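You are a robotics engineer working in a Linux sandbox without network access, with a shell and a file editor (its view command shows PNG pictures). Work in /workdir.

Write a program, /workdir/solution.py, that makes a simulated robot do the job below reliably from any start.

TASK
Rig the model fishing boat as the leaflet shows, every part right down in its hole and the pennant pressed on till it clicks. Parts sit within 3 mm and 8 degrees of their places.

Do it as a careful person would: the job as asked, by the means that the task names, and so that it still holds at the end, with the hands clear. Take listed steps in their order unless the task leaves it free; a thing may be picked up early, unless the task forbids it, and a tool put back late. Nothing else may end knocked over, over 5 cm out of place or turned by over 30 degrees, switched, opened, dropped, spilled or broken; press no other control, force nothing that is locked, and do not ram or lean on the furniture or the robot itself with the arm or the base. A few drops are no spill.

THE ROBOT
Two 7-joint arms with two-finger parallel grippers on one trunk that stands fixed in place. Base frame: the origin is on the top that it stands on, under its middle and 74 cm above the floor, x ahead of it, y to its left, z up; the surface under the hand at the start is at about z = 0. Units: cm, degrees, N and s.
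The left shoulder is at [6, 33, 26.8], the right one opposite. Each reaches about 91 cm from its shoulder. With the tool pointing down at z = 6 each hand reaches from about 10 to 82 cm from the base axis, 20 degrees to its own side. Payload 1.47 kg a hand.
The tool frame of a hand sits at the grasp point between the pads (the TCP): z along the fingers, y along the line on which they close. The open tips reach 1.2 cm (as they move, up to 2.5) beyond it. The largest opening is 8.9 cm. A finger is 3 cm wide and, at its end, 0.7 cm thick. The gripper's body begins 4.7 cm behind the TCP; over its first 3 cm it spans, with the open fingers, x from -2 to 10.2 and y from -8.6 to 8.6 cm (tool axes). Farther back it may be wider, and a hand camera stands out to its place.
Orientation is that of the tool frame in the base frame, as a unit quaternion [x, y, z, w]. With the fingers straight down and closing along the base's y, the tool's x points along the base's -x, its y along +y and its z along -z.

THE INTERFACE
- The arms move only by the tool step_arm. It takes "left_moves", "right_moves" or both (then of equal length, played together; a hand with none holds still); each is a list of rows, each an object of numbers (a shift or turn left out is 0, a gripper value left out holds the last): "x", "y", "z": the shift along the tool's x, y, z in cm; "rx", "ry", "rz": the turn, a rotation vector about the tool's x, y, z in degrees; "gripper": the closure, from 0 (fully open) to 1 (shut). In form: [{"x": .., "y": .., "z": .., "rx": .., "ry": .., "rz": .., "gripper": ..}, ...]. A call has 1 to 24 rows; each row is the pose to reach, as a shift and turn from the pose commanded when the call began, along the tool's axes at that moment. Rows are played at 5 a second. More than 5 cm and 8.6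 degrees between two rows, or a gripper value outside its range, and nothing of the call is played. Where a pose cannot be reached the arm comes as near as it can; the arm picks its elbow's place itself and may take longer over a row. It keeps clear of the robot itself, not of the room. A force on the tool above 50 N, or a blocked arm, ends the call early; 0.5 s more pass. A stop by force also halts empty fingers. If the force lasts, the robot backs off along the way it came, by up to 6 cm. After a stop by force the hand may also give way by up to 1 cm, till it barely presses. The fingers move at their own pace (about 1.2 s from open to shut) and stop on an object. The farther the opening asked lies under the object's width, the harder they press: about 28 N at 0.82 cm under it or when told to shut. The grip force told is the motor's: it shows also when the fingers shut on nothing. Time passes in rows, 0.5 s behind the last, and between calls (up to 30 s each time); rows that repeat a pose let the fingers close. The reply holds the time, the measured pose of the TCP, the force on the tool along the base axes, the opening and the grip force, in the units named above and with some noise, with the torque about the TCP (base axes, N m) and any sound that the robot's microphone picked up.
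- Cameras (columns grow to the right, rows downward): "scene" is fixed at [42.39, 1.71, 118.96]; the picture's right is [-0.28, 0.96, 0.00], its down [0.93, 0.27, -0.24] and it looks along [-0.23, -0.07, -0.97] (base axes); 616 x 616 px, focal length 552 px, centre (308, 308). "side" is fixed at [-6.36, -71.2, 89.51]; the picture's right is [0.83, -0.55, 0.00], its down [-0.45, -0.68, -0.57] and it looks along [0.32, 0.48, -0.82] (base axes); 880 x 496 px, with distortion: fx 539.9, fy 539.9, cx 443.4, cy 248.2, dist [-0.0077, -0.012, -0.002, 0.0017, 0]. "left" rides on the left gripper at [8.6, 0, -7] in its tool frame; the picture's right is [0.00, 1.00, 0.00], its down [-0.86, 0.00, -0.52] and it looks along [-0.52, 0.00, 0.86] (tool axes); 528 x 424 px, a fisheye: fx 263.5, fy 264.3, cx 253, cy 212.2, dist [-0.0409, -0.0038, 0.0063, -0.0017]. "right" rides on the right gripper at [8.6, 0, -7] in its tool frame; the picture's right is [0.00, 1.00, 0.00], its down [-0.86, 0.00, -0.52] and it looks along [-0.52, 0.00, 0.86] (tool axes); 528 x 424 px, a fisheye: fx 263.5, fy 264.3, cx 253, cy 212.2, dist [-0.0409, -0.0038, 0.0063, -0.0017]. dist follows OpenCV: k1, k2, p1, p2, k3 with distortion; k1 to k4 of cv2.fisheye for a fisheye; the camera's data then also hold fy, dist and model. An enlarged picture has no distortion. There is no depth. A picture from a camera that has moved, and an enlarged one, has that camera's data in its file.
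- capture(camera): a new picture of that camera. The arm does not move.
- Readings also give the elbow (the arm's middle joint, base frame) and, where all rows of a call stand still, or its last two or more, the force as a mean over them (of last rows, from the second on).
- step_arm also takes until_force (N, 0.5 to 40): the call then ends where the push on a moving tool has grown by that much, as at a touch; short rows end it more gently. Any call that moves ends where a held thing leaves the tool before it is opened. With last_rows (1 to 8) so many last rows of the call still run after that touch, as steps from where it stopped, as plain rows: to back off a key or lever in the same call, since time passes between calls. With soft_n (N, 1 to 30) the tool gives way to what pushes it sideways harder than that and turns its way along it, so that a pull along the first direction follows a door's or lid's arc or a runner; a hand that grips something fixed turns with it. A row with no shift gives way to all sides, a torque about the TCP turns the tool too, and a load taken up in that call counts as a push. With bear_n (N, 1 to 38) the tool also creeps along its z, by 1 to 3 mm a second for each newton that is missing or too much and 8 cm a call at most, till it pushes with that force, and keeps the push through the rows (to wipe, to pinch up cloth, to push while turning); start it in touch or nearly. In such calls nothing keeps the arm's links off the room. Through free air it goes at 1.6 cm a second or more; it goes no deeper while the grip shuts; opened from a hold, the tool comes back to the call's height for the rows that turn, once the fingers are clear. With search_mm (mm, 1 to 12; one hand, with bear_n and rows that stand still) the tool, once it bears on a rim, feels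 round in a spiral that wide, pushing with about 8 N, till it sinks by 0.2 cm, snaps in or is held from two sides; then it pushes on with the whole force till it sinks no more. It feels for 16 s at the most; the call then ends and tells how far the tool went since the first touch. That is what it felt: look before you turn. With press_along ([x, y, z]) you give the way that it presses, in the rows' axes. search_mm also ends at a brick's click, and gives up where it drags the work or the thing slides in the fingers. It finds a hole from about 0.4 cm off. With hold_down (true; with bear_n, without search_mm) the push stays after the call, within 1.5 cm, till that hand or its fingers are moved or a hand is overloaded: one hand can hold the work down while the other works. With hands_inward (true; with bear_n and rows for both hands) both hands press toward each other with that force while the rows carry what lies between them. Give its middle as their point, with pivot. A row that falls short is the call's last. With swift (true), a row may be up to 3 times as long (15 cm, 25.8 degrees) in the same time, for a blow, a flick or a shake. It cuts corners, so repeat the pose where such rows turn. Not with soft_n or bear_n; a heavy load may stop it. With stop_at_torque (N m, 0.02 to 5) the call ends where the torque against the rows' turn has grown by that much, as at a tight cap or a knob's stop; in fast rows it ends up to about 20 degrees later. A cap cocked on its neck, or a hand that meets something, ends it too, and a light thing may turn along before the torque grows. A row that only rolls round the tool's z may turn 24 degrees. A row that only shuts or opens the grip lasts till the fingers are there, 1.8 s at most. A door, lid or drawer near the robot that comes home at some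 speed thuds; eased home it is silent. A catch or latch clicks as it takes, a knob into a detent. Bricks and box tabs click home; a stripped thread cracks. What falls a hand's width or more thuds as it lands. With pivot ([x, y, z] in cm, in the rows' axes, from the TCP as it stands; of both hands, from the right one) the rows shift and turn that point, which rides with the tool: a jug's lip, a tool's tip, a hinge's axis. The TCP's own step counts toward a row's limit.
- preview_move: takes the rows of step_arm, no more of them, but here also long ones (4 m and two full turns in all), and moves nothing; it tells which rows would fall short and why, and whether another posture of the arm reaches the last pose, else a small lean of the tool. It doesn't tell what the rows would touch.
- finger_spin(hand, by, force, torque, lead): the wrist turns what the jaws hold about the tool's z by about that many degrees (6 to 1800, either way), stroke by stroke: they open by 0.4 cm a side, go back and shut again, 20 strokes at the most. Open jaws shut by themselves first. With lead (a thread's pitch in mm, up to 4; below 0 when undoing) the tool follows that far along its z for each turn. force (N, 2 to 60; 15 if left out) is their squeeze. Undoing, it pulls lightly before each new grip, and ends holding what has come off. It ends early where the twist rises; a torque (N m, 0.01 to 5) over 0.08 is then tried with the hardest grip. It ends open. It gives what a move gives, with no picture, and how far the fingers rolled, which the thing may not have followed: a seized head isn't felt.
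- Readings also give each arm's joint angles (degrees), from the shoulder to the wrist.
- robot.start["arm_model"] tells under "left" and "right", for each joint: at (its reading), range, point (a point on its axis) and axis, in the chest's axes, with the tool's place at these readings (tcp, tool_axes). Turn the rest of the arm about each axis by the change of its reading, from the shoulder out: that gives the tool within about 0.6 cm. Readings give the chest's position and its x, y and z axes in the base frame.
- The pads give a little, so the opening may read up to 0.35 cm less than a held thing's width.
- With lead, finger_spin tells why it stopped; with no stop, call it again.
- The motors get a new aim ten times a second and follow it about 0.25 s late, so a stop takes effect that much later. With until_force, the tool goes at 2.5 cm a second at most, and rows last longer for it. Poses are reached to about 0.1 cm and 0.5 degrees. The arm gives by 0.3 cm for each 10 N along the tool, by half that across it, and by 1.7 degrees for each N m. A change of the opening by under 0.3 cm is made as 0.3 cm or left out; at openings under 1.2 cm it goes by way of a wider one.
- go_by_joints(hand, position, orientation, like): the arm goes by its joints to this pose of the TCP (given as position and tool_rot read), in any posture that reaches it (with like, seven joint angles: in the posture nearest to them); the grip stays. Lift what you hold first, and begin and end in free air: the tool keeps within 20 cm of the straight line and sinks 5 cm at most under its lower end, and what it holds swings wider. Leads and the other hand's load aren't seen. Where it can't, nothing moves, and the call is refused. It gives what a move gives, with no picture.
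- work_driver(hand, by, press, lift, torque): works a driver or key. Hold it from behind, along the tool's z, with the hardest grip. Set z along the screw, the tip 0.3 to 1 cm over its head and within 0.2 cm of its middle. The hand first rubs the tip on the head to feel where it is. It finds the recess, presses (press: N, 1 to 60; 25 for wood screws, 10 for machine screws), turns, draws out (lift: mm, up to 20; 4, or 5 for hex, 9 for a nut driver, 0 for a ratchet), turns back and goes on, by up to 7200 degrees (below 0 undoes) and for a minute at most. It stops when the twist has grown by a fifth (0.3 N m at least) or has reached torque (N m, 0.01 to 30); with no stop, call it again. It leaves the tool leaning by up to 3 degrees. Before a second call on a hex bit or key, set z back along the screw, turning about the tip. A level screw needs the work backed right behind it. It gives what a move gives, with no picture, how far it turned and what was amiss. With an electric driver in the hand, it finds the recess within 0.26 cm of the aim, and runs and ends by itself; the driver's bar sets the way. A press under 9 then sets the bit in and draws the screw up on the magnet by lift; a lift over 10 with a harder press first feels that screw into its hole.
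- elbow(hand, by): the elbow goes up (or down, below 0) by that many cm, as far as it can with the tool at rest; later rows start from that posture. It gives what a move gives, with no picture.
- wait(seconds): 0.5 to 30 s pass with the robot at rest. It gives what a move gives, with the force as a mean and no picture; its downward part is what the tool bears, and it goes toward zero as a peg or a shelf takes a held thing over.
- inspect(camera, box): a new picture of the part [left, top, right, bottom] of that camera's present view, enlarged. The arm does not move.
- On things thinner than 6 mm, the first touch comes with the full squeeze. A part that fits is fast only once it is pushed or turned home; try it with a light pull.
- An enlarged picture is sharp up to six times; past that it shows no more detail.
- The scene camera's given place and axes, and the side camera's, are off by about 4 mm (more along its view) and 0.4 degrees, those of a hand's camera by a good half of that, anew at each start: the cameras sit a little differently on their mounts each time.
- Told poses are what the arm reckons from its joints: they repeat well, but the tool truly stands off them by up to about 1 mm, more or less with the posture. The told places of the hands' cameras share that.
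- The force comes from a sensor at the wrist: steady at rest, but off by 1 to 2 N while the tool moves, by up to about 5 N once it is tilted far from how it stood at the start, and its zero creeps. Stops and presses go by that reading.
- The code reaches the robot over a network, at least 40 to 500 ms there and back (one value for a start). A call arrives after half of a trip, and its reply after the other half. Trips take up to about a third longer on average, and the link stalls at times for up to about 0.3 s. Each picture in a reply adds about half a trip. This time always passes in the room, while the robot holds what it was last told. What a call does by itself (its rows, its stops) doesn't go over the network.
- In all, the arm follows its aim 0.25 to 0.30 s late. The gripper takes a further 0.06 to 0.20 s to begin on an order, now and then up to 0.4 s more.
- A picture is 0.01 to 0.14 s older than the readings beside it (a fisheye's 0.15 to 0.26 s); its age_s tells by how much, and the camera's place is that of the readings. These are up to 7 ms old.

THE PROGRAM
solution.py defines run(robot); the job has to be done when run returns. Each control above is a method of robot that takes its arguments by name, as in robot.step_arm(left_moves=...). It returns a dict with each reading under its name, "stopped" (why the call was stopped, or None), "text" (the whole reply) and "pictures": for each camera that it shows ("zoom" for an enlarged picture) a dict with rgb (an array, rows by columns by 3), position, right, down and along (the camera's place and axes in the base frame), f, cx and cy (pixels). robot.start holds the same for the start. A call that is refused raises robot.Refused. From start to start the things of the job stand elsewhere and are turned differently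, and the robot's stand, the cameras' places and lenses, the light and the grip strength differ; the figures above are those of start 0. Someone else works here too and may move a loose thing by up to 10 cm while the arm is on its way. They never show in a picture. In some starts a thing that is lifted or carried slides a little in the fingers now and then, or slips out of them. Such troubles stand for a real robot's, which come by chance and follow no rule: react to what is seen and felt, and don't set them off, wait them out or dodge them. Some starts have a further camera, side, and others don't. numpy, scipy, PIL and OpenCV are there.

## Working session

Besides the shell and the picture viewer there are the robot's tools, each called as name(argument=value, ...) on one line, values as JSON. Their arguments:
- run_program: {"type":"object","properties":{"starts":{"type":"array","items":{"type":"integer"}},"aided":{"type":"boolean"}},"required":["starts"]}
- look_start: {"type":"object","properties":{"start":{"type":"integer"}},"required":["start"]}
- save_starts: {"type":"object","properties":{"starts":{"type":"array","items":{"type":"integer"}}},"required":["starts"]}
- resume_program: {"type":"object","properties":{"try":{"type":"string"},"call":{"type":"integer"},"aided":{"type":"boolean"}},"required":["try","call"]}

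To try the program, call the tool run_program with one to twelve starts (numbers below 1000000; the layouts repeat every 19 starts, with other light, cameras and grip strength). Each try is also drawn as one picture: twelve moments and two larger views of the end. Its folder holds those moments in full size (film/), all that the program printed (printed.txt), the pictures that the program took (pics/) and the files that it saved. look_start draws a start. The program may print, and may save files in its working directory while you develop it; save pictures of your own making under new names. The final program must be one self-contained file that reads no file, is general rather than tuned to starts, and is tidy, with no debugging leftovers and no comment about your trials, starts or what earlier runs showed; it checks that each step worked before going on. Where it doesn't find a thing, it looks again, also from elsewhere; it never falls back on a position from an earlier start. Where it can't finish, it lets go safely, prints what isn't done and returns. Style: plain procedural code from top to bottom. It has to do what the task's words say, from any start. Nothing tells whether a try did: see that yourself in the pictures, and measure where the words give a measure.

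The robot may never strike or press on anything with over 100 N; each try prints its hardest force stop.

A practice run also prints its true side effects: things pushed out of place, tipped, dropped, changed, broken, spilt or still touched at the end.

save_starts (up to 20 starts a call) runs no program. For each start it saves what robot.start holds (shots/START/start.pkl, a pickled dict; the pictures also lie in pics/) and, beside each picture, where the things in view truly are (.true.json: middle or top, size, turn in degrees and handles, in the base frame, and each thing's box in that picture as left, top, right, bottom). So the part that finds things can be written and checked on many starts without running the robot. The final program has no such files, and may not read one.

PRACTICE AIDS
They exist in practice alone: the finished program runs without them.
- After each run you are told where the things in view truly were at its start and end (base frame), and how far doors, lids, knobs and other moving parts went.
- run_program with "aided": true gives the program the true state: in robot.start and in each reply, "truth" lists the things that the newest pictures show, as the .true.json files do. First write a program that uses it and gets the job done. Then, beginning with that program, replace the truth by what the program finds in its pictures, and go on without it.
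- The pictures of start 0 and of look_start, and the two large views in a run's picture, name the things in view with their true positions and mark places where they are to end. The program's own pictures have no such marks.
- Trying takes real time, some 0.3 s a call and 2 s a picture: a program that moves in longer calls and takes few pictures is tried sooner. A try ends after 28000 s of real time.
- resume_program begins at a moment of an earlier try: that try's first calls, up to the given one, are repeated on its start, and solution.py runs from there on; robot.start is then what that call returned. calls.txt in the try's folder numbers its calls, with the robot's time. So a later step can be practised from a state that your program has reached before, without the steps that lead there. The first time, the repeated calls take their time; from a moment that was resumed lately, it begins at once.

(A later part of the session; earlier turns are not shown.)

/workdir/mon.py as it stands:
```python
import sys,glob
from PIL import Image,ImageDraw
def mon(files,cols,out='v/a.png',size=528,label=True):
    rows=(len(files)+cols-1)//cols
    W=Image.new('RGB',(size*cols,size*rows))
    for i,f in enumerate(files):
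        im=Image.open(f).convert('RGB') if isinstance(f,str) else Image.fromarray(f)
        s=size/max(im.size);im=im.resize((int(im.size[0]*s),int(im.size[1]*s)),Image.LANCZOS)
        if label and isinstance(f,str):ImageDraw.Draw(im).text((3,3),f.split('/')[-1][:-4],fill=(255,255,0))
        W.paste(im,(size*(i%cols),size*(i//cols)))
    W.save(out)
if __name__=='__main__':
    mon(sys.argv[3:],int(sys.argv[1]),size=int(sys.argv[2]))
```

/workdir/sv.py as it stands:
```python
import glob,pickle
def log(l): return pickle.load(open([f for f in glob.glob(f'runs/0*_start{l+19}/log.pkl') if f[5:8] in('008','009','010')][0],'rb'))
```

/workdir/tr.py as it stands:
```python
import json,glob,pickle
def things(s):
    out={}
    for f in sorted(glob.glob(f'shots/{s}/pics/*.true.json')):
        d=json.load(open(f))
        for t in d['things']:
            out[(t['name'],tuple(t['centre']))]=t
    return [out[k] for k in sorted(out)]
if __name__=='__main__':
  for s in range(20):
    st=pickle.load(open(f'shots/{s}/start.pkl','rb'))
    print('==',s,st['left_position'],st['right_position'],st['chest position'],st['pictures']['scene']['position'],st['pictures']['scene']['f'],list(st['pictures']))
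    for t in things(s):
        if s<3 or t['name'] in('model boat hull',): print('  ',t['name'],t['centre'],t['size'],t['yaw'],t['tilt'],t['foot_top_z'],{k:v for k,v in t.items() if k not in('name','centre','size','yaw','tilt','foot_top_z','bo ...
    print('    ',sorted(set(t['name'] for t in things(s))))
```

```bash
cd /workdir && cat src/e_vision.py
```

```text
# ---------------------------------------------------------------- matching shapes to pictures

EDGE_DIRECTIONS = 8
UPRIGHT = 0.04    # how much an upright match is favoured over a lying one
GRID = np.array([pose((x, y, 0)) - pose() for x in range(-5, 6) for y in range(-5, 6)])    # level shifts of a pose
TINT = np.array([[1, -1, 0], [0, -1, 1], [1 / 3, 1 / 3, 1 / 3]], np.float32)
# Mean and spread of log(red / green), log(blue / green) and log(brightness / that of the table).
COLOURS = {
    "table": ((-0.11, -0.23, 0.0), (0.045, 0.05, 0.25)), "green": ((-0.23, -0.36, -0.18), (0.08, 0.06, 0.25)),
    "wood": ((0.3, -0.46, 0.22), (0.055, 0.07, 0.18)), "brown": ((0.41, -0.48, 0.0), (0.07, 0.09, 0.22)),
    "dark": ((0.38, -0.34, -0.45), (0.07, 0.12, 0.32)), "black": ((0.08, -0.14, -0.7), (0.11, 0.11, 0.32)),
    "white": ((0.09, -0.15, 0.45), (0.08, 0.08, 0.28)), "red": ((0.72, -0.3, -0.25), (0.11, 0.12, 0.25)),
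    "juice": ((0.68, -0.52, -0.6), (0.18, 0.16, 0.25)), "yellow": ((0.35, -0.85, -0.1), (0.1, 0.17, 0.3)),
    "blue": ((-0.05, 0.42, -0.15), (0.13, 0.2, 0.3))}


def gripper_poses(hand):
    tool, width = now[hand]["tool"], now[hand]["width"]
    finger = pose((0, width / 2, tip_reach(width) - 0.1))
    return {f"finger {hand} 1": tool @ finger, f"finger {hand} 2": tool @ pose(axes=turn(EZ, 180)) @ finger,
            f"palm {hand}": tool}


def read_picture(hand, shot):
    """Prepare an enlarged picture: its true camera pose, its edges and what stands in its way."""
    told = Rotation.from_matrix(np.column_stack([shot["right"], shot["down"], shot["along"]])).as_matrix()
    arm = now[hand]
    arm["tool"] = tool = pose(shot["position"], told) @ inverse(CAMERA)
    smooth = cv2.GaussianBlur(shot["rgb"].astype(np.float32), (0, 0), 1.0)
    slopes = np.array([cv2.Sobel(smooth, -1, 1, 0), cv2.Sobel(smooth, -1, 0, 1)]) / 8
    grain = np.percentile(np.sqrt((slopes[:, ::4, ::4] ** 2).sum((0, 3))), 35)
    return dict(smooth=smooth, slopes=slopes, faint=max(1.5, 2.5 * grain), f=shot["f"],
                centre=np.array([shot["cx"], shot["cy"]]) - 0.5, size=np.array(smooth.shape[1::-1]),
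                camera=tool @ arm["camera"], tool=tool, hand=hand, distances=[],
                gripper={**gripper_poses("left"), **gripper_poses("right")})


def snap(hand, points, least=3.0):
    """An enlarged picture from the hand's camera that shows these points, and at least that many cm."""
    lens = now["robot"].start["pictures"][hand]
    seen = apply(inverse(now[hand]["tool"] @ now[hand]["camera"]), np.atleast_2d(points))
    seen = np.vstack([seen, seen.mean(0) + box(least, least, 0)])
    matrix = np.array([[lens["f"], 0, lens["cx"]], [0, lens["fy"], lens["cy"]], [0, 0, 1]])
    flat = seen[None, :, :2] / seen[None, :, 2:].clip(1)
    pixels = cv2.fisheye.distortPoints(flat, matrix, np.array(lens["dist"]))[0].clip((70, 20), (440, 370))
    middle, half = (pixels.min(0) + pixels.max(0)) / 2, (np.ptp(pixels, axis=0) / 2 + 8).clip(36, 160)
    frame = np.r_[middle - half, middle + half].clip(0).astype(int).tolist()
    time.sleep(0.25)    # pictures are older than the readings, so the arm must have stood still a while
    return read_picture(hand, now["robot"].inspect(camera=hand, box=frame)["pictures"]["zoom"])


def project(picture, points):
    seen = apply(inverse(picture["camera"]), points)
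    return seen[..., :2] / seen[..., 2:].clip(0.5) * picture["f"] + picture["centre"]


def sight(picture, pixels):
    """The directions in which the camera sees these pixels."""
    flat = (pixels - picture["centre"]) / picture["f"]
    return flat @ picture["camera"][:3, :2].T + picture["camera"][:3, 2]


def in_frame(picture, pixels, border=4):
    return ((pixels > border) & (pixels < picture["size"] - 1 - border)).all(-1)


def screens(picture, *but):
    """The poses of all that is known to stand in the picture, but for the things named."""
    things = {**places, **picture["gripper"]}
    for hand in HANDS:
        if now[hand]["holds"]:
            tool = picture["tool"] if hand == picture["hand"] else now[hand]["tool"]
            things[now[hand]["holds"]] = tool @ now[hand]["hold"]
    return {name: T for name, T in things.items() if name not in but}


def first_hits(picture, things, targets):
    """For the line of sight to each target: the share of it at which it meets a thing, and that colour."""
    eye = picture["camera"][:3, 3]
    rays = unit(targets - eye)
    shares, colours = np.full(len(targets), np.inf), np.full(len(targets), "table", "U8")
    for name, T in things.items():
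        body, back = SHAPES[kind(name)], inverse(T)
        middle = apply(T, body["middle"]) - eye
        near = np.flatnonzero(middle @ middle - (rays @ middle) ** 2 < body["radius"] ** 2)
        if len(near):
            hits = ray_hits(body, apply(back, eye), apply(back, targets[near]))
            nearer = hits.min(1) < shares[near]
            shares[near[nearer]] = hits.min(1)[nearer]
            colours[near[nearer]] = body["colours"][hits.argmin(1)[nearer]]
    return shares, colours


def view_of(picture, name, *with_it):
    """The picture made ready for matching one thing against all else that is known."""
    return dict(picture, body=SHAPES[kind(name)], screens=screens(picture, name, *with_it))


def colour_gains(view):
    """For each colour, at half size: how much better it explains each pixel than the known things do."""
    if "gains" not in view:
        tints = np.log(view["smooth"][::2, ::2] + 8) @ TINT.T
        rows, columns = np.mgrid[2:view["size"][1]:6, 2:view["size"][0]:6]
        ends = view["camera"][:3, 3] + 50 * sight(view, np.column_stack([columns.ravel(), rows.ravel()]))
        expected = first_hits(view, view["screens"], ends)[1].reshape(rows.shape)
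        casts = np.vstack([tints[1::3, 1::3][expected == colour] - mean for colour, (mean, _) in COLOURS.items()])
        casts = np.vstack([casts[abs(casts[:, :2]).max(1) < 0.14], [(0, 0, 4.7)] * 50])
        tints -= np.median(casts, axis=0)
        odds = {colour: -0.25 * (((tints - np.float32(mean)) / np.float32(spread)) ** 2).sum(2)
                for colour, (mean, spread) in COLOURS.items()}
        best = np.max(list(odds.values()), axis=0).clip(-3)
        likeness = {colour: np.exp(odd - best) for colour, odd in odds.items()}
        explained = np.zeros_like(best)
        for colour in np.unique(expected):
            around = cv2.dilate(np.float32(expected == colour), np.ones((3, 3)))
            explained = np.maximum(explained, cv2.resize(around, best.shape[::-1]) * likeness.get(colour, 1))
        view["gains"] = {colour: like - explained for colour, like in likeness.items()}
    return view["gains"]


def edge_distances(view):
    """For each direction of an edge's normal: the distance from each pixel to the nearest such edge."""
    if not view["distances"]:
        gx, gy = view["slopes"]
        edges = cv2.Canny(np.int16(gx * 16), np.int16(gy * 16), view["faint"] * 10, view["faint"] * 20,
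                          L2gradient=True) > 0
        doubled = np.arctan2((2 * gx * gy).sum(2), (gx * gx - gy * gy).sum(2))
        for direction in np.arange(EDGE_DIRECTIONS) * 2 * np.pi / EDGE_DIRECTIONS:
            others = np.ones(edges.shape, np.uint8)
            others[edges] = np.cos(doubled[edges] - direction) < 0.76
            view["distances"].append(cv2.distanceTransform(others, cv2.DIST_L2, 3).clip(0, 1000))
    return view["distances"]


def direction_bins(vectors):
    return np.round(np.arctan2(vectors[:, 1], vectors[:, 0]) / np.pi * EDGE_DIRECTIONS).astype(int) % EDGE_DIRECTIONS


def outline(view, T, spacing=0.1):
    """Points of the body at which the picture should show an edge, the edge's normal there, and their solids.

    Each direction gets the points of 12 cm of edges at most, so that short ends count beside long sides.
    """
    body, eye = view["body"], apply(inverse(T), view["camera"][:3, 3])
    ends = body["corners"][body["ends"]]
    facing = np.einsum("ekj,ej->ek", body["normals"], eye - ends[:, 0])
    edges = np.flatnonzero((facing[:, 0] * facing[:, 1] < 0) & (body["colours"][body["owner"]] != "any"))
    lengths = np.linalg.norm(np.cross(ends[edges, 1] - ends[edges, 0], unit(ends[edges].mean(1) - eye)), axis=1)
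    directions = direction_bins(np.diff(project(view, apply(T, ends[edges])), axis=1)[:, 0])
    stations = np.arange(spacing / 2, lengths.sum(), spacing)
    on = np.searchsorted(np.cumsum(lengths), stations)
    share = ((np.cumsum(lengths)[on] - stations) / lengths[on])[:, None]
    edges = edges[on]
    points = ends[edges, 0] * share + ends[edges, 1] * (1 - share)
    shown = in_frame(view, project(view, apply(T, points)))
    groups = [np.flatnonzero(shown & (directions[on] == direction)) for direction in range(EDGE_DIRECTIONS)]
    shown = np.concatenate([group[::int(len(group) * spacing / 12) + 1] for group in groups])
    points, edges = points[shown], edges[shown]
    outward = unit(np.cross(ends[edges, 1] - ends[edges, 0], points - eye))
    outward *= np.sign((outward * body["normals"][edges].sum(1)).sum(1))[:, None]
    pixel = outward * np.linalg.norm(points - eye, axis=1, keepdims=True) / view["f"]
    own = body["owner"][edges]
    within, beside = ray_hits(body, eye, points - 0.6 * pixel), ray_hits(body, eye, points + 1.5 * pixel)
    keep = np.isfinite(within.min(1)) & (within.argmin(1) == own) & (beside.min(1) > 0.97)
    keep &= (beside.min(1) > 1.02) | (body["colours"][beside.argmin(1)] != body["colours"][own])
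    hidden = first_hits(view, view["screens"], apply(T, np.vstack([points - 2 * pixel, points + 3 * pixel])))[0]
    keep &= hidden.reshape(2, -1).min(0) > 1 - 0.3 / np.linalg.norm(points - eye, axis=1)
    return points[keep], unit((outward[keep] @ T[:3, :3].T @ view["camera"][:3, :3])[:, :2]), own[keep]


def visible_dots(view, T, count=400):
    """Points of the body's surface that the picture should show, their colours and their shares of its view."""
    body, eye = view["body"], apply(inverse(T), view["camera"][:3, 3])
    dots, colours = body["dots"][:count], body["colours"][body["dot_owner"][:count]]
    facing = (body["dot_normals"][:count] * unit(eye - dots)).sum(1)
    keep = (facing > 0.15) & (colours != "any")
    keep[keep] = ray_hits(body, eye, dots[keep]).min(1) > 0.9999
    whole = facing[keep].sum()
    keep &= in_frame(view, project(view, apply(T, dots)))
    keep[keep] = first_hits(view, view["screens"], apply(T, dots[keep]))[0] > 0.99
    return dots[keep], colours[keep], facing[keep] / max(whole, 1e-9)


def rate(view, T, poses, slack):
    """How well edges and colours in the view suit each of these poses near T, within the slack (cm)."""
    def values(image, points, shrink):
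        pixels = project(view, points @ poses[:, :3, :3].transpose(0, 2, 1) + poses[:, None, :3, 3])
        return cv2.remap(image, np.float32(pixels / shrink), None, cv2.INTER_LINEAR, borderMode=cv2.BORDER_REPLICATE)

    scale = view["f"] / np.linalg.norm(apply(T, view["body"]["middle"]) - view["camera"][:3, 3])
    scores = np.zeros(len(poses))
    points, normals, _ = outline(view, T, 0.17)
    directions = direction_bins(normals)
    counts = np.bincount(directions, minlength=EDGE_DIRECTIONS)
    for direction in np.flatnonzero(counts):
        apart = values(edge_distances(view)[direction], points[directions == direction], 1)
        near = 1 / (1 + (apart / np.hypot(1.2, slack * scale)) ** 2)
        scores += near.mean(1) * counts[direction] ** 0.7 / ((counts ** 0.7).sum() + 5)
    dots, colours, shares = visible_dots(view, T)
    for colour in np.unique(colours):
        scores += 0.5 * values(colour_gains(view)[colour], dots[colours == colour], 2) @ shares[colours == colour]
    return scores


def nearest_edges(picture, pixels, normals, reach):
    """Along each normal, the offset (pixels) to the likeliest edge and how clear that edge is."""
    offsets = np.arange(-reach - 1, reach + 2.0)
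    grid = (pixels[:, None] + normals[:, None] * offsets[:, None]).astype(np.float32)
    gx, gy = (cv2.remap(slope, grid, None, cv2.INTER_LINEAR) for slope in picture["slopes"])
    nx, ny = normals.T[:, :, None, None]
    across, along = np.linalg.norm(gx * nx + gy * ny, axis=2), np.linalg.norm(gx * ny - gy * nx, axis=2)
    before, here, after = across[:, :-2], across[:, 1:-1], across[:, 2:]
    clear = ((here - 2 * along[:, 1:-1]).clip(0) / picture["faint"]) ** 2
    clear = clear / (clear + 1) * (here > before) * (here >= after)
    best = np.arange(len(pixels)), (clear * here ** 0.25 * np.exp(-(offsets[1:-1] / reach) ** 2)).argmax(1)
    fraction = (before - after)[best] / (2 * (before - 2 * here + after)[best] - 1e-9)
    return offsets[1:-1][best[1]] + fraction.clip(-1, 1), clear[best]


def refine(views, T, frame, play, change=np.zeros(6), reaches=(8, 5, 3, 2)):
    """Pull the outline onto the edges in all the views; each solid may seem a little thicker or thinner.

    The play is the expected error of T along and about the frame's axes, the change a first guess at it.
    Gives the pose, and the share of the outline that then lies on an edge.
    """
    inner, solids = inverse(frame) @ T, np.eye(len(views[0]["body"]["solids"]))
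    T, support = frame @ twist(change * play) @ inner, 0.0
    for reach in reaches:
        rows = []
        for view in views:
            points, normals, owners = outline(view, T)
            if len(points) < 10:
                continue
            points = apply(T, points)
            offsets, clear = nearest_edges(view, project(view, points), normals, reach)
            seen = apply(inverse(view["camera"]), points)
            scale = view["f"] / seen[:, 2:]
            pull = np.column_stack([normals, -(normals * seen[:, :2]).sum(1) / seen[:, 2]]) * scale
            pull = pull @ view["camera"][:3, :3].T @ frame[:3, :3]
            rates = np.hstack([pull, np.cross(apply(inverse(frame), points), pull)]) * play
            swells = solids[owners] * scale * 0.012
            rows.append(np.column_stack([offsets, clear, np.hypot(1.5, 0.03 * scale), rates, swells]))
        if not rows:
            return T, 0.0
        rows = np.vstack(rows)
        (offsets, clear, noise), rates = rows[:, :3].T, rows[:, 3:]
        so_far, misses = np.r_[change, np.zeros(len(solids))], offsets
        for _ in range(5):
            weighted = rates.T * clear / noise ** 2 / (1 + (misses / np.maximum(reach / 3, noise / 2)) ** 2)
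            update = np.linalg.solve(weighted @ rates + np.eye(len(so_far)), weighted @ offsets - so_far)
            misses = offsets - rates @ update
        change = change + update[:6]
        T = frame @ twist(change * play) @ inner
        support = np.mean(clear * (abs(misses) < noise))
    return T, support


def fit(views, T, frame, play):
    """The pose near T that suits the views best, and its support; frame and play as for refine."""
    chance, play = np.random.default_rng(0), np.asarray(play)
    inner = inverse(frame) @ T
    extent = max(play[:3].max(), play[3:].max() * views[0]["body"]["radius"])
    best = np.zeros((1, 6))
    for spread in (1.3, 0.4, 0.15, 0.05)[:2 + 2 * (extent > 0.25)]:
        changes = np.vstack([best, best[chance.integers(len(best), size=1200)] + spread * chance.normal(size=(1200, 6))])
        moves = np.tile(np.eye(4), (len(changes), 1, 1))
        moves[:, :3, 3] = changes[:, :3] * play[:3]
        moves[:, :3, :3] = Rotation.from_rotvec(changes[:, 3:] * play[3:]).as_matrix()
        poses = frame @ moves @ inner
        scores = np.mean([rate(view, poses[0], poses, 0.25 * spread * extent) for view in views], axis=0)
        order = np.argsort(0.002 * (changes ** 2).sum(1) - scores)
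        best = changes[order[:12]]
    results = [refine(views, T, frame, play, change) for change in (np.zeros(6), best[0])]
    return results[int(results[1][1] > results[0][1] + 0.01)]


def widening_fit(views, T, frame, play, wider_plays):
    """A fit within the play or, where that is poor, a clearly better one within the wider plays."""
    T, support = fit(views, T, frame, play)
    for number, wider in enumerate(wider_plays):
        if support < (0.72 if number else 0.86):
            other = fit(views, T, frame, wider)
            T, support = other if other[1] > support + 0.08 else (T, support)
    return T, support


def best_first(matches):
    return sorted(matches, key=lambda match: -match[0])


def likely_spots(view):
    """Spots (strength, pixel) at which the colours of the view's thing gather unexplained."""
    body, gains = view["body"], colour_gains(view)
    blur = 0.07 * np.sqrt(body["area"]) * view["f"] / view["camera"][2, 3]
    colours, counts = np.unique(body["colours"][body["dot_owner"]], return_counts=True)
    shrink = max(1, int(blur / 2))
    heat = 0
    for colour, share in zip(colours, counts / counts.sum()):
        if colour != "any":
            gain = cv2.resize(gains[colour].clip(0), None, fx=1 / shrink, fy=1 / shrink, interpolation=cv2.INTER_AREA)
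            inner, outer = (ndimage.gaussian_filter(gain, wide * blur / shrink, mode="constant") for wide in (1, 3))
            telling = 0.1 if colour in ("white", "black") else 1
            heat = heat + np.sqrt(telling * share * (inner - outer).clip(0))
    rows, columns = np.nonzero(heat == ndimage.maximum_filter(heat, int(4 * blur / shrink) | 1).clip(0.05))
    return zip(heat[rows, columns], np.column_stack([columns, rows]) * 2 * shrink + shrink - 1)


def best_rests(view, name, pixel, level):
    """The best matches (score, pose) of the thing resting at that level about that pixel."""
    body, eye, ray = view["body"], view["camera"][:3, 3], sight(view, pixel)
    pitch = 0.12 + 0.05 * body["radius"]
    shifts, matches = GRID * pitch, []
    for rest in rest_poses(name):
        repeats = len(same_turns(name, 12)) if abs(rest[2, 2]) > 0.99 else 1
        for yaw in range(0, 360 // repeats, 12):
            T = pose(level * EZ, turn(EZ, yaw)) @ rest
            facing = (-body["dot_normals"][:400] @ T[:3, :3].T @ ray).clip(0)
            seen = apply(T, facing @ body["dots"][:400] / facing.sum())
            T = shifted(T, eye + ray * (seen[2] - eye[2]) / ray[2] - seen)
            scores = rate(view, T, T + shifts, pitch)
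            matches.append((scores.max() + UPRIGHT * rest[2, 2], T + shifts[scores.argmax()]))
    results = []
    for _, T in best_first(matches)[:5]:
        frame = pose(apply(T, body["middle"]))
        reach = int(np.clip(1.5 * pitch * view["f"] / eye[2], 3, 16))
        T = refine([view], T, frame, (pitch, pitch, 0.005, 0.0005, 0.0005, 0.15), reaches=(reach, reach, 3, 2))[0]
        results.append((rate(view, T, T[None], 0.05)[0] + UPRIGHT * (T[2, 2] - 1), T))
    return results


def search(name, pictures, allowed, spots):
    """Matches (score, pose) of the thing at rest at the likeliest spots that are allowed, the best first."""
    seeds = []
    for picture in pictures:
        view, eye = view_of(picture, name), picture["camera"][:3, 3]
        for heat, pixel in likely_spots(view):
            ray = sight(view, pixel)
            on_table = eye - ray * eye[2] / min(ray[2], -1e-3)
            if allowed(on_table):
                seeds.append((heat, view, pixel, on_table))
    matches = []
    for _, view, pixel, on_table in best_first(seeds)[:spots]:
        matches += best_rests(view, name, pixel, 0.0)
        for top in TOPS if name in SEATS else ():
            if np.isfinite(first_hits(view, {top: places[top]}, on_table[None])[0][0]):
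                matches += best_rests(view, name, pixel, places[top][2, 3])
    apart, middle = [], SHAPES[kind(name)]["middle"]
    for score, T in best_first(matches):
        point = apply(T, middle)
        if allowed(point) and all(np.linalg.norm(point - apply(known, middle)) > 4 for _, known in apart):
            apart.append((score, T))
    return apart
```

```bash
cd /workdir && cat tp.py; echo ------; cat two.sh; echo -----; cat ss.sh; echo ----; cat ed.py; echo ----; cat mk.sh; echo ----; cat x/debug.py
```

```text
from dev import *
import sys
def setup(l):
    begin(Fake(l));places.update(pickle.load(open(f'x/places{l}.pkl','rb')));now['floor']=0
    tr=truth(l)
    for n,z in zip(TOPS,(8,2.4,2.4)):places[n]=pose(np.r_[places[n][:2,3],z],turn(EZ,np.degrees(np.arctan2(places[n][1,0],places[n][0,0]))))
    places.update({n:places[r]@T for n,(r,T) in SLOTS.items() if n not in FITTINGS})
    for n in FITTINGS:
        if n in tr: places[n]=tr[n]
    if l==14:
        r=[T for T in rest_poses('cask') if abs(T[2,2])<.5][0];places['cask']=pose((16.6,-31.6,0),turn(EZ,40))@r
def lean(T): return np.degrees(np.arccos(-T[2,2]))
if __name__=='__main__':
  for l in eval(sys.argv[1]):
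    setup(l);s=f'L{l}';T0=time.time()
    for n,(on,seat) in SEATS.items():
        t0=time.time()
        p=plan_carry(n,places[n],[places[on]@seat@S for S in same_turns(n)])
        if p is None: s+=f' | {n} NONE {time.time()-t0:.0f}s'
        elif p['cost']>2.6:
            H=inverse(p['pick']['hold'])
            s+=f" | {n[:4]} {p['hand'][0]} {p['cost']:.1f} {lean(p['pick']['part']@H):.0f}/{lean(p['put']['part']@H):.0f} w{p['width']}"
        places[n]=places[on]@seat
    print(s,f'{time.time()-T0:.0f}s',flush=True)
------
python3 $1 "range(0,19,2)" > v/o1.txt 2>&1 & python3 $1 "range(1,19,2)" > v/o2.txt 2>&1; wait; cat v/o1.txt v/o2.txt
-----
# ss.sh "args1" "args2" : two offline sims, short report
i=0; for a in "$@"; do i=$((i+1)); timeout 560 python3 sim.py $a > /tmp/s$i.txt 2>&1 & done; wait
i=0; for a in "$@"; do i=$((i+1)); echo "== $a"; grep -i 'trouble\|RESULT\|!!\|Error\|rigged\|Not done\|File' /tmp/s$i.txt | uniq -c | cut -c5-110 | head -30; done
----
import glob
def sub(a,b,n=1):
    hits=[f for f in sorted(glob.glob('/workdir/src/*.py')) if a in open(f).read()]
    assert len(hits)==1,(len(hits),a)
    s=open(hits[0]).read();assert s.count(a)==n,(s.count(a),a);open(hits[0],'w').write(s.replace(a,b))
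def fn(name,text):
    import re
    for f in sorted(glob.glob('/workdir/src/*.py')):
        s=open(f).read();m=re.search(r'^def '+name+r'\(.*?(?=^\n\n|\Z)',s,re.S|re.M)
        if m:
            open(f,'w').write(s[:m.start()]+(text.strip('\n')+'\n'+s[m.end():] if text else s[m.end()+2:]));return
    raise Exception(name)
----
cd /workdir; (cat src/*.py; echo "TRACED=[n for n in 'install take insert locate confirm set_down press_home take_stock'.split() if n in globals()]"; cat x/debug.py $@) > solution.py
----


# ======== DEV ONLY
import pickle, time, traceback
np.set_printoptions(precision=2, suppress=True, linewidth=200)
DBG = dict(n=0, calls=0, t0=time.time(), raw=[])
def _draw(view, T):
    im = cv2.resize(view["rgb"], None, fx=1.5, fy=1.5, interpolation=cv2.INTER_CUBIC)
    for u in project(view, apply(T, outline(view, T)[0])):
        cv2.circle(im, tuple(np.round(u * 1.5 + .25).astype(int).tolist()), 1, (0, 255, 255), -1)
    return im
_rp = read_picture
def read_picture(hand, shot):
    p = _rp(hand, shot); p["rgb"] = shot["rgb"]; p["id"] = len(DBG["raw"]); DBG["raw"].append(0)
    small = {k: v for k, v in p.items() if k not in ("smooth", "slopes", "distances", "rgb")}
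    small["jpg"] = cv2.imencode(".jpg", shot["rgb"][..., ::-1], [cv2.IMWRITE_JPEG_QUALITY, 97, cv2.IMWRITE_JPEG_SAMPLING_FACTOR, 0x111111])[1]
    DBG["raw"][-1] = small
    return p
_vo = view_of
def view_of(picture, name, *a):
    return dict(_vo(picture, name, *a), name=name)
_fit = fit
FITS = []
def fit(views, T, frame, play):
    R, s = _fit(views, T, frame, play)
    d = inverse(frame) @ R @ inverse(T) @ frame
    print(f"  fit{len(FITS)} {views[0]['name']} p{[v['id'] for v in views]} sup {s:.2f} d {d[:3,3]} r {turn_vector(d[:3,:3]).round(1)}")
    FITS.append(dict(name=views[0]["name"], views=[(v["id"], v["screens"]) for v in views], T=T, frame=frame, play=play, R=R, s=s))
    return R, s
_search = search
def search(name, pictures, allowed, spots):
    r = _search(name, pictures, allowed, spots)
    print("  search", name, [p["id"] for p in pictures], [(round(float(s), 2), middle_of(name, T).round(1).tolist(), round(float(T[2, 2]), 1)) for s, T in r[:3]])
    return r
class _Spy:
    def __init__(s, r): s._r = r; s.start = r.start; s.Refused = r.Refused
    def __getattr__(s, k):
        f = getattr(s._r, k)
        def g(**kw):
            DBG["calls"] += 1
            try: r = f(**kw)
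            except s.Refused as e:
                print("  REFUSED", k, e); raise
            if k != "inspect":
                h = kw.get("hand") or ("left" if "left_moves" in kw else "right")
                snd = [l for l in r["text"].split("\n") if "heard" in l.lower() or "click" in l.lower() or "thud" in l.lower() or "short" in l.lower() or "search" in l.lower()]
                print(f"  #{DBG['calls']} t{r['clock']:.0f} {k[:4]} {h[0]} {r[h+'_position']} F{r[h+'_wrist_force']} w{r[h+'_grip_width']}", {a: b for a, b in kw.items() if np.isscalar(b) and a != 'hand'} or "", (r["stopped"] or "").replace("the force on the tool changed by as much as was asked","FORCE")[:70].split(";")[0], snd or "")
            return r
        return g
def _trace(fn):
    def g(*a, **k):
        print(">", fn.__name__, *[x for x in a if isinstance(x, str)], f"[{time.time()-DBG['t0']:.0f}s]")
        STATES[DBG["calls"]] = pickle.dumps((dict(places), {k: v for k, v in now.items() if k not in ("robot", "refusals")}))
        if time.process_time() > CPU_LIMIT: raise RuntimeError("cpu limit")
        return fn(*a, **k)
    return g
CPU_LIMIT = 800
STATES = {}
for _n in TRACED: globals()[_n] = _trace(globals()[_n])
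_run = run
def run(robot):
    try: _run(_Spy(robot))
    except Exception: traceback.print_exc(file=__import__("sys").stdout)
    pickle.dump(dict(raw=DBG["raw"], fits=FITS, states=STATES), open("log.pkl", "wb"))
    print(f"END {time.time()-DBG['t0']:.0f}s cpu {time.process_time():.0f}", "\n" * 3000)
_pw = plan_way
def plan_way(name):
    p = _pw(name); H = inverse(p["pick"]["hold"])
    ln = lambda T: round(float(np.degrees(np.arccos(-T[2, 2]))))
    print("  PLAN", name, p["hand"], round(p["cost"], 1), "lean", ln(p["pick"]["part"] @ H), ln(p["put"]["part"] @ H), "w", p["width"], "tcp", H[:3, 3], "x", H[:3, 0], "to", p["put"]["part"][:3, 3])
    return p
_push = push
def push(hand, seat, force):
    a = inverse(seat) @ held_pose(hand); h = _push(hand, seat, force); off = inverse(seat) @ held_pose(hand)
    print("  OFF", force, a[:2, 3], off[:3, 3], turn_vector(off[:3, :3]).round(1)); return h
_cs = check_seated
def check_seated(hand, name):
    _cs(hand, name); off = inverse(nearest_seat(name, places[name])) @ places[name]
    print("  SEAT", name, is_home(name), off[:3, 3], turn_vector(off[:3, :3]).round(1))
_cm = closer_match
def closer_match(hand, name, T, resting):
    s, R = _cm(hand, name, T, resting); print("  CLOSER", name, resting, f"p{len(DBG['raw'])-1}", round(s, 2), R[:3, 3], R[2, :3]); return s, R
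```

```bash
cd /workdir && cat sq.sh; cat sm.py; ls runs | tail -16; sh sq.sh 23.52 'PLAN|Trouble|short|REFUSED|CLOSER' 30 260
```

```text
# sq.sh RUN.START [regex [lines [width]]]: terse log
python3 sm.py $1 "${2:-.}" ${3:-40} 900 | grep -v 'no camera can be brought there.$' | sed 's/ lean / /g; s/ SEAT [-.,0-9]* r[-0-9,]*/ OK/g; s/\[[0-9]*s\]//; s/Trouble: no camera can be brought there./nocam/; s/\( REFUSED\)\+/ REF/g' | cut -c1-${4:-230}
# sm.py RUN.START [from-regex [max lines [width]]] [-v]: compact summary of printed.txt
import sys,re,glob
V='-v' in sys.argv;A=[a for a in sys.argv[1:] if a!='-v']
f=A[0] if '/' in A[0] else glob.glob('runs/%s_*t%s/printed.txt'%(A[0].split('.')[0].zfill(3),A[0].split('.')[1]))[0]
N=lambda s:[float(x) for x in re.findall(r'-?\d+\.?\d*',s)]
g=lambda v,d=2:','.join((f'%.{d}f'%x).replace('0.','.',1) if abs(x)<1 else f'%.{d}f'%x for x in v)
out=[''];last=None;call=0
for l in open(f):
    l=l.rstrip();t=l.split()
    if not t:continue
    if t[0].startswith('fit'):
        key=(t[1],l[l.index('p['):l.index(']')]);s=float(l.split('sup ')[1][:4])
        if key!=last and (V or s<.7):out[-1]+=f' {t[0][3:]}:{t[1][:3]}{g([s])}'
        last=key
    elif t[0][0]=='#':
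        call=t[0]
        if 'left the' in l or 'short' in l or 'heard' in l or ('stopped' in l and 'FORCE' not in l):out[-1]+=f' {call}!'+('slip' if 'left the' in l else 'short' if 'short' in l else l[l.index('heard'):][:20] if 'heard' in l else 'stop')
    elif t[0]=='OFF':n=N(l);out[-1]+=f' <{g(n[3:6])}>'
    elif t[0]=='SEAT':n=N(l[l.index('['):]);out[-1]+=f" SEAT{'' if 'True' in l else '-NO'} {g(n[:3])} r{g(n[3:],0)}"
    elif t[0]=='PLAN':out[-1]+=' ['+re.sub(r' tcp.*','',l[re.search(' (left|right)',l).start()+1:])+(' to '+g(N(l.split('to')[-1]),0) if N(l.split('to')[-1])[2]<7 else '')+']'
    elif t[0]=='CLOSER':
        n=N(l[l.index(' p',12+len(t[1])):])
        if V or n[1]>.8:out[-1]+=f' C(p{n[0]:.0f} {n[1]} {g(n[2:5],1)} up{n[7]:.1f})'
    elif t[0]=='search':
        if V:out.append(l)
    elif t[0]=='>':
        if t[1]=='install':out.append(f'{call} '+' '.join(t[2:]))
        elif t[1] in('set_down','press_home'):out[-1]+=' '+t[1]
    elif t[0]=='REFUSED':out[-1]+=' REFUSED'
    else:out.append(f' {call} '+l.replace('Trouble: the','!'))
if len(A)>1:out=out[next(i for i,l in enumerate(out) if re.search(A[1],l)):]
for l in out[:int(A[2]) if len(A)>2 else 45]:
    if l:print(l[:int(A[3]) if len(A)>3 else 330])
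022_start1
023_start38
023_start39
023_start40
023_start42
023_start43
023_start44
023_start45
023_start47
023_start48
023_start49
023_start52
023_start53
024_start40
sim4
sim7
 #104 nocam <.02,.04,-.13> OK
#113 hatch  C(p50 1.26 34.7,-12.3,1.0 up1.0) [left 0.9 0 0 w 4] 45:hat.10
 #119 ! hatch is not where it should be. C(p53 1.23 41.3,-10.3,1.0 up1.0) [left 0.9 0 0 w 4] <-.03,.04,.76>
 #140 nocam <-.02,.03,.77> <-.16,.00,.93> <.13,-.05,.82> <.03,-.15,.94> <.00,.06,.70> <-.26,.01,.92> <.30,-.00,.89> <-.22,-.13,.88> <.10,.12,.78> <-.21,.15,.87> <.16,-.25,.89> <-.46,.00,.86> <.43,-.08,.92>
 #230 ! hatch does not find its seat. set_down C(p100 1.21 22.1,-5.9,1.0 up1.0) [left 0.8 15 15 w 4] <-.02,.04,.82>
 #258 nocam <-.01,.04,.75> <-.08,.07,.82> <.02,.06,.79> <-.05,-.09,.93> <-.05,.06,.77> <-.27,-.00,.95> <.24,-.05,.94> <-.17,-.14,.93> <.06,.12,.88> <-.19,.19,.91> <.11,-.15,.91> <-.38,.06,.92> <.39,-.07,.96>
 #362 ! hatch does not find its seat. set_down C(p160 1.23 22.1,-5.9,1.0 up1.0) [right 0.5 0 0 w 4] <.05,.05,.93>
 #397 nocam <-.01,-.09,1.10> <.16,-.04,.95> <-.12,-.00,-.01> 172:hul.69 OK
#421 cask  C(p180 1.04 17.1,-31.5,.8 up0.1) 176:cas.67 [right 9.8 9 0 w 1.87 to 22,-7,1] #433!short #435!short
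 #437 ! fingers have not got the cask. C(p185 1.1 17.4,-31.6,1.0 up0.1) [right 9.7 7 0 w 1.87 to 22,-7,1] #456!short #458!short
 #460 ! fingers have not got the cask. C(p189 1.1 17.4,-31.6,1.0 up0.1) [right 9.8 7 0 w 1.87 to 22,-7,1] #481!short #483!short
 #485 ! fingers have not got the cask. C(p193 1.12 17.4,-31.6,1.0 up0.1) [right 10.1 7 0 w 1.87 to 22,-7,1] #506!short #508!short
 #510 ! fingers have not got the cask. C(p197 1.11 17.4,-31.6,1.0 up0.1) [right 9.4 7 0 w 1.87 to 22,-7,1] #528!short #530!short
 #532 ! fingers have not got the cask.
 #532 ! cask would not go in.
 #538 Not done: cask, windlass, mizzen, mainsail, jib, pole 1, pole 2, pennant.
 #538 END 1917s cpu 323
```

```bash
cd /workdir && cat dev.py; cat fv.py
```

```text
import os,glob,pickle,time,json
os.environ['OMP_NUM_THREADS']='1'
def source(): return ''.join(open(f).read() for f in sorted(glob.glob('/workdir/src/*.py')))
open('/workdir/x/all.py','w').write(source())
exec(compile(source(),'/workdir/x/all.py','exec'))
np.set_printoptions(precision=2,suppress=True,linewidth=200)
from mon import mon
from sv import log
from tr import things
NAMES={'model boat hull':'hull','red mainsail':'mainsail','white jib':'jib','yellow mizzen sail':'mizzen','fishing pole':'pole','deckhouse':'deckhouse','hatch cover':'hatch','windlass':'windlass','little cask':'cask','rudder':'rudder','tiller':'tiller','blue pennant':'pennant'}
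class Fake:
    class Refused(Exception):pass
    def __init__(s,l): s.start=pickle.load(open(f'/workdir/shots/{l}/start.pkl','rb'))
def truth(l):
    o={}
    for t in things(l):
        n=NAMES.get(t['name'])
        if n and n!='pole' and t['tilt']<10:
            R=turn(EZ,t['yaw']);o[n]=pose(t['centre']-R@SHAPES[n]['middle'],R)
    o['hull'][2,3]=8
    o['sail_rack']=o['rudder']@inverse(SLOTS['rudder'][1]);o['fittings_rack']=o['tiller']@inverse(SLOTS['tiller'][1])
    for r in('sail_rack','fittings_rack'):o[r][2,3]=2.4
    for n,(r,T) in SLOTS.items():
        if n not in FITTINGS:o[n]=o[r]@T
    return o
def pic(e):
    now[e['hand']]['width']=e['width'];p=read_picture(e['hand'],e['pic']);p['rgb']=e['pic']['rgb'];p['tag']=e['tag'];return p
def draw(p,items,crop=False,bodies=None):
    im=cv2.resize(p['rgb'],None,fx=2,fy=2,interpolation=cv2.INTER_CUBIC);us=[]
    for n,T in items.items():
        b=bodies[n] if bodies else SHAPES[kind(n)]
        for u in project(p,apply(T,outline(dict(p,body=b,screens={} if bodies else screens(p,n)),T)[0])):
            cv2.circle(im,tuple(np.round(u*2+.5).astype(int).tolist()),1,(0,255,255),-1);us.append(u*2)
    if crop and len(us):
        us=np.array(us);c=(us.min(0)+us.max(0))/2;r=min(528,int(np.ptp(us,axis=0).max()/2+25));c=np.clip(c,r,1056-r).astype(int)
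        im=im[c[1]-r:c[1]+r,c[0]-r:c[0]+r]
    return im
def pair(w):
    F=pose((0,w/2,tip_reach(w)));return shape(*[(c,apply(T,p)) for T in(F,pose(axes=turn(EZ,180))@F) for c,p in SHAPES['finger']['solids']],*SHAPES['palm']['solids'])
def cal(L):
    for h in HANDS:
        E=[e for e in L if e['tag']=='cal' and e['hand']==h];P=[pic(e) for e in E];T0=P[0]['tool']
        B=[pair(e['width']) for e in E]
        for p in P:p['camera']=T0@CAMERA
        T,s=refine([dict(p,body=b,screens={}) for p,b in zip(P,B)],T0,T0@CAMERA,np.array([.25,.25,.5,.004,.004,.004]),reaches=(60,40,25,15,8,5,3))
        now[h]['camera']=inverse(T)@T0@CAMERA
    return [draw(p,{'f':T},bodies={'f':b}) for p,b in zip(P,B)]
from dev import *
import sys
def load(r):
    d=glob.glob(f'runs/{r}')[-1];L=pickle.load(open(d+'/log.pkl','rb'));return L
def picture(L,i):
    p=dict(L['raw'][i]);rgb=cv2.imdecode(p['jpg'],1)[...,::-1].copy()
    smooth = cv2.GaussianBlur(rgb.astype(np.float32), (0, 0), 1.0)
    slopes = np.array([cv2.Sobel(smooth, -1, 1, 0), cv2.Sobel(smooth, -1, 0, 1)]) / 8
    return dict(p,rgb=rgb,smooth=smooth,slopes=slopes,distances=[])
def views(L,k):
    F=L['fits'][k];return [dict(picture(L,i),body=SHAPES[kind(F['name'])],screens=s) for i,s in F['views']]
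def over(v,T,tag='',z=2):
    im=cv2.resize(v['rgb'],None,fx=z,fy=z,interpolation=cv2.INTER_CUBIC)
    if T is not None:
      for u in project(v,apply(T,outline(v,T)[0])): cv2.circle(im,tuple(np.round(u*z+(z-1)/2).astype(int).tolist()),2,(0,255,255),-1)
    cv2.putText(im,tag,(6,36),0,1.2,(255,255,0),3);return im
def state(L,call):
    k=max(c for c in L['states'] if c<=call);P,N=pickle.loads(L['states'][k]);places.clear();places.update(P);now.clear();now.update(N,refusals=[])
if __name__=='__main__':
    L=load(sys.argv[1]);ims=[]
    for a in sys.argv[4:]:
        if a[0]=='p': ims.append(over(picture(L,int(a[1:])),None,a));continue
        k,_,sel=a.partition(':');k=int(k);V=views(L,k)
        for v in (V if not sel else [V[int(j)] for j in sel.split(',')]): ims.append(over(v,L['fits'][k]['R'],f"fit{k} p{v['id']}"))
    mon(ims,int(sys.argv[2]),size=int(sys.argv[3]))
```

```bash
cd /workdir && grep -h 'short' runs/023_*/printed.txt runs/02[0-2]_*/printed.txt | cut -c1-420 | head -14; grep -h REFUSED runs/023_*/printed.txt | cut -c1-250 | sort | uniq -c | sort -rn | head -20
```

```text
  #507 t936 step l [17.92, -34.26, 16.15] F[-0.2, -0.1, -0.4] w1.2 {'until_force': 20}  ['left hand out of reach, approached as far as the arm can: row 20 (row 20: the arm would meet the other arm; short by 0.7 cm and 0.0 degrees)']
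  #433 t693 step r [16.93, -31.55, 8.0] F[-0.3, 0.1, -0.3] w3.67 {'until_force': 6}  ["right hand out of reach, approached as far as the arm can: row 17 (row 17: the arm would meet the robot's body; short by 0.8 cm and 0.0 degrees)"]
  #435 t695 step r [16.94, -31.54, 8.01] F[-0.4, 0.1, -0.3] w3.67 {'until_force': 6}  ["right hand out of reach, approached as far as the arm can: row 1 (row 1: the arm would meet the robot's body; short by 0.5 cm and 0.0 degrees)"]
  #456 t774 step r [16.78, -31.73, 8.04] F[-0.1, 0.1, -0.1] w3.67 {'until_force': 6}  ["right hand out of reach, approached as far as the arm can: row 17 (row 17: the arm would meet the robot's body; short by 0.8 cm and 0.0 degrees)"]
  #458 t776 step r [16.8, -31.72, 8.04] F[-0.2, 0.2, -0.1] w3.67 {'until_force': 6}  ["right hand out of reach, approached as far as the arm can: row 1 (row 1: the arm would meet the robot's body; short by 0.5 cm and 0.0 degrees)"]
  #481 t839 step r [16.81, -31.66, 8.06] F[0.0, -0.2, 0.4] w3.67 {'until_force': 6}  ["right hand out of reach, approached as far as the arm can: row 17 (row 17: the arm would meet the robot's body; short by 0.8 cm and 0.0 degrees)"]
  #483 t841 step r [16.82, -31.65, 8.07] F[0.0, -0.3, 0.3] w3.67 {'until_force': 6}  ["right hand out of reach, approached as far as the arm can: row 1 (row 1: the arm would meet the robot's body; short by 0.5 cm and 0.0 degrees)"]
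  #506 t906 step r [16.85, -31.64, 8.12] F[-0.4, -0.1, 0.3] w3.67 {'until_force': 6}  ["right hand out of reach, approached as far as the arm can: row 17 (row 17: the arm would meet the robot's body; short by 0.8 cm and 0.0 degrees)"]
  #508 t907 step r [16.86, -31.64, 8.13] F[-0.4, 0.0, 0.4] w3.67 {'until_force': 6}  ["right hand out of reach, approached as far as the arm can: row 1 (row 1: the arm would meet the robot's body; short by 0.5 cm and 0.0 degrees)"]
  #528 t974 step r [16.8, -31.64, 8.12] F[-0.1, -0.4, 0.0] w3.67 {'until_force': 6}  ["right hand out of reach, approached as far as the arm can: row 17 (row 17: the arm would meet the robot's body; short by 0.8 cm and 0.0 degrees)"]
  #530 t975 step r [16.81, -31.64, 8.13] F[0.0, -0.3, 0.1] w3.67 {'until_force': 6}  ["right hand out of reach, approached as far as the arm can: row 1 (row 1: the arm would meet the robot's body; short by 0.5 cm and 0.0 degrees)"]
     15   REFUSED go_by_joints it found no way there; nothing moved
```

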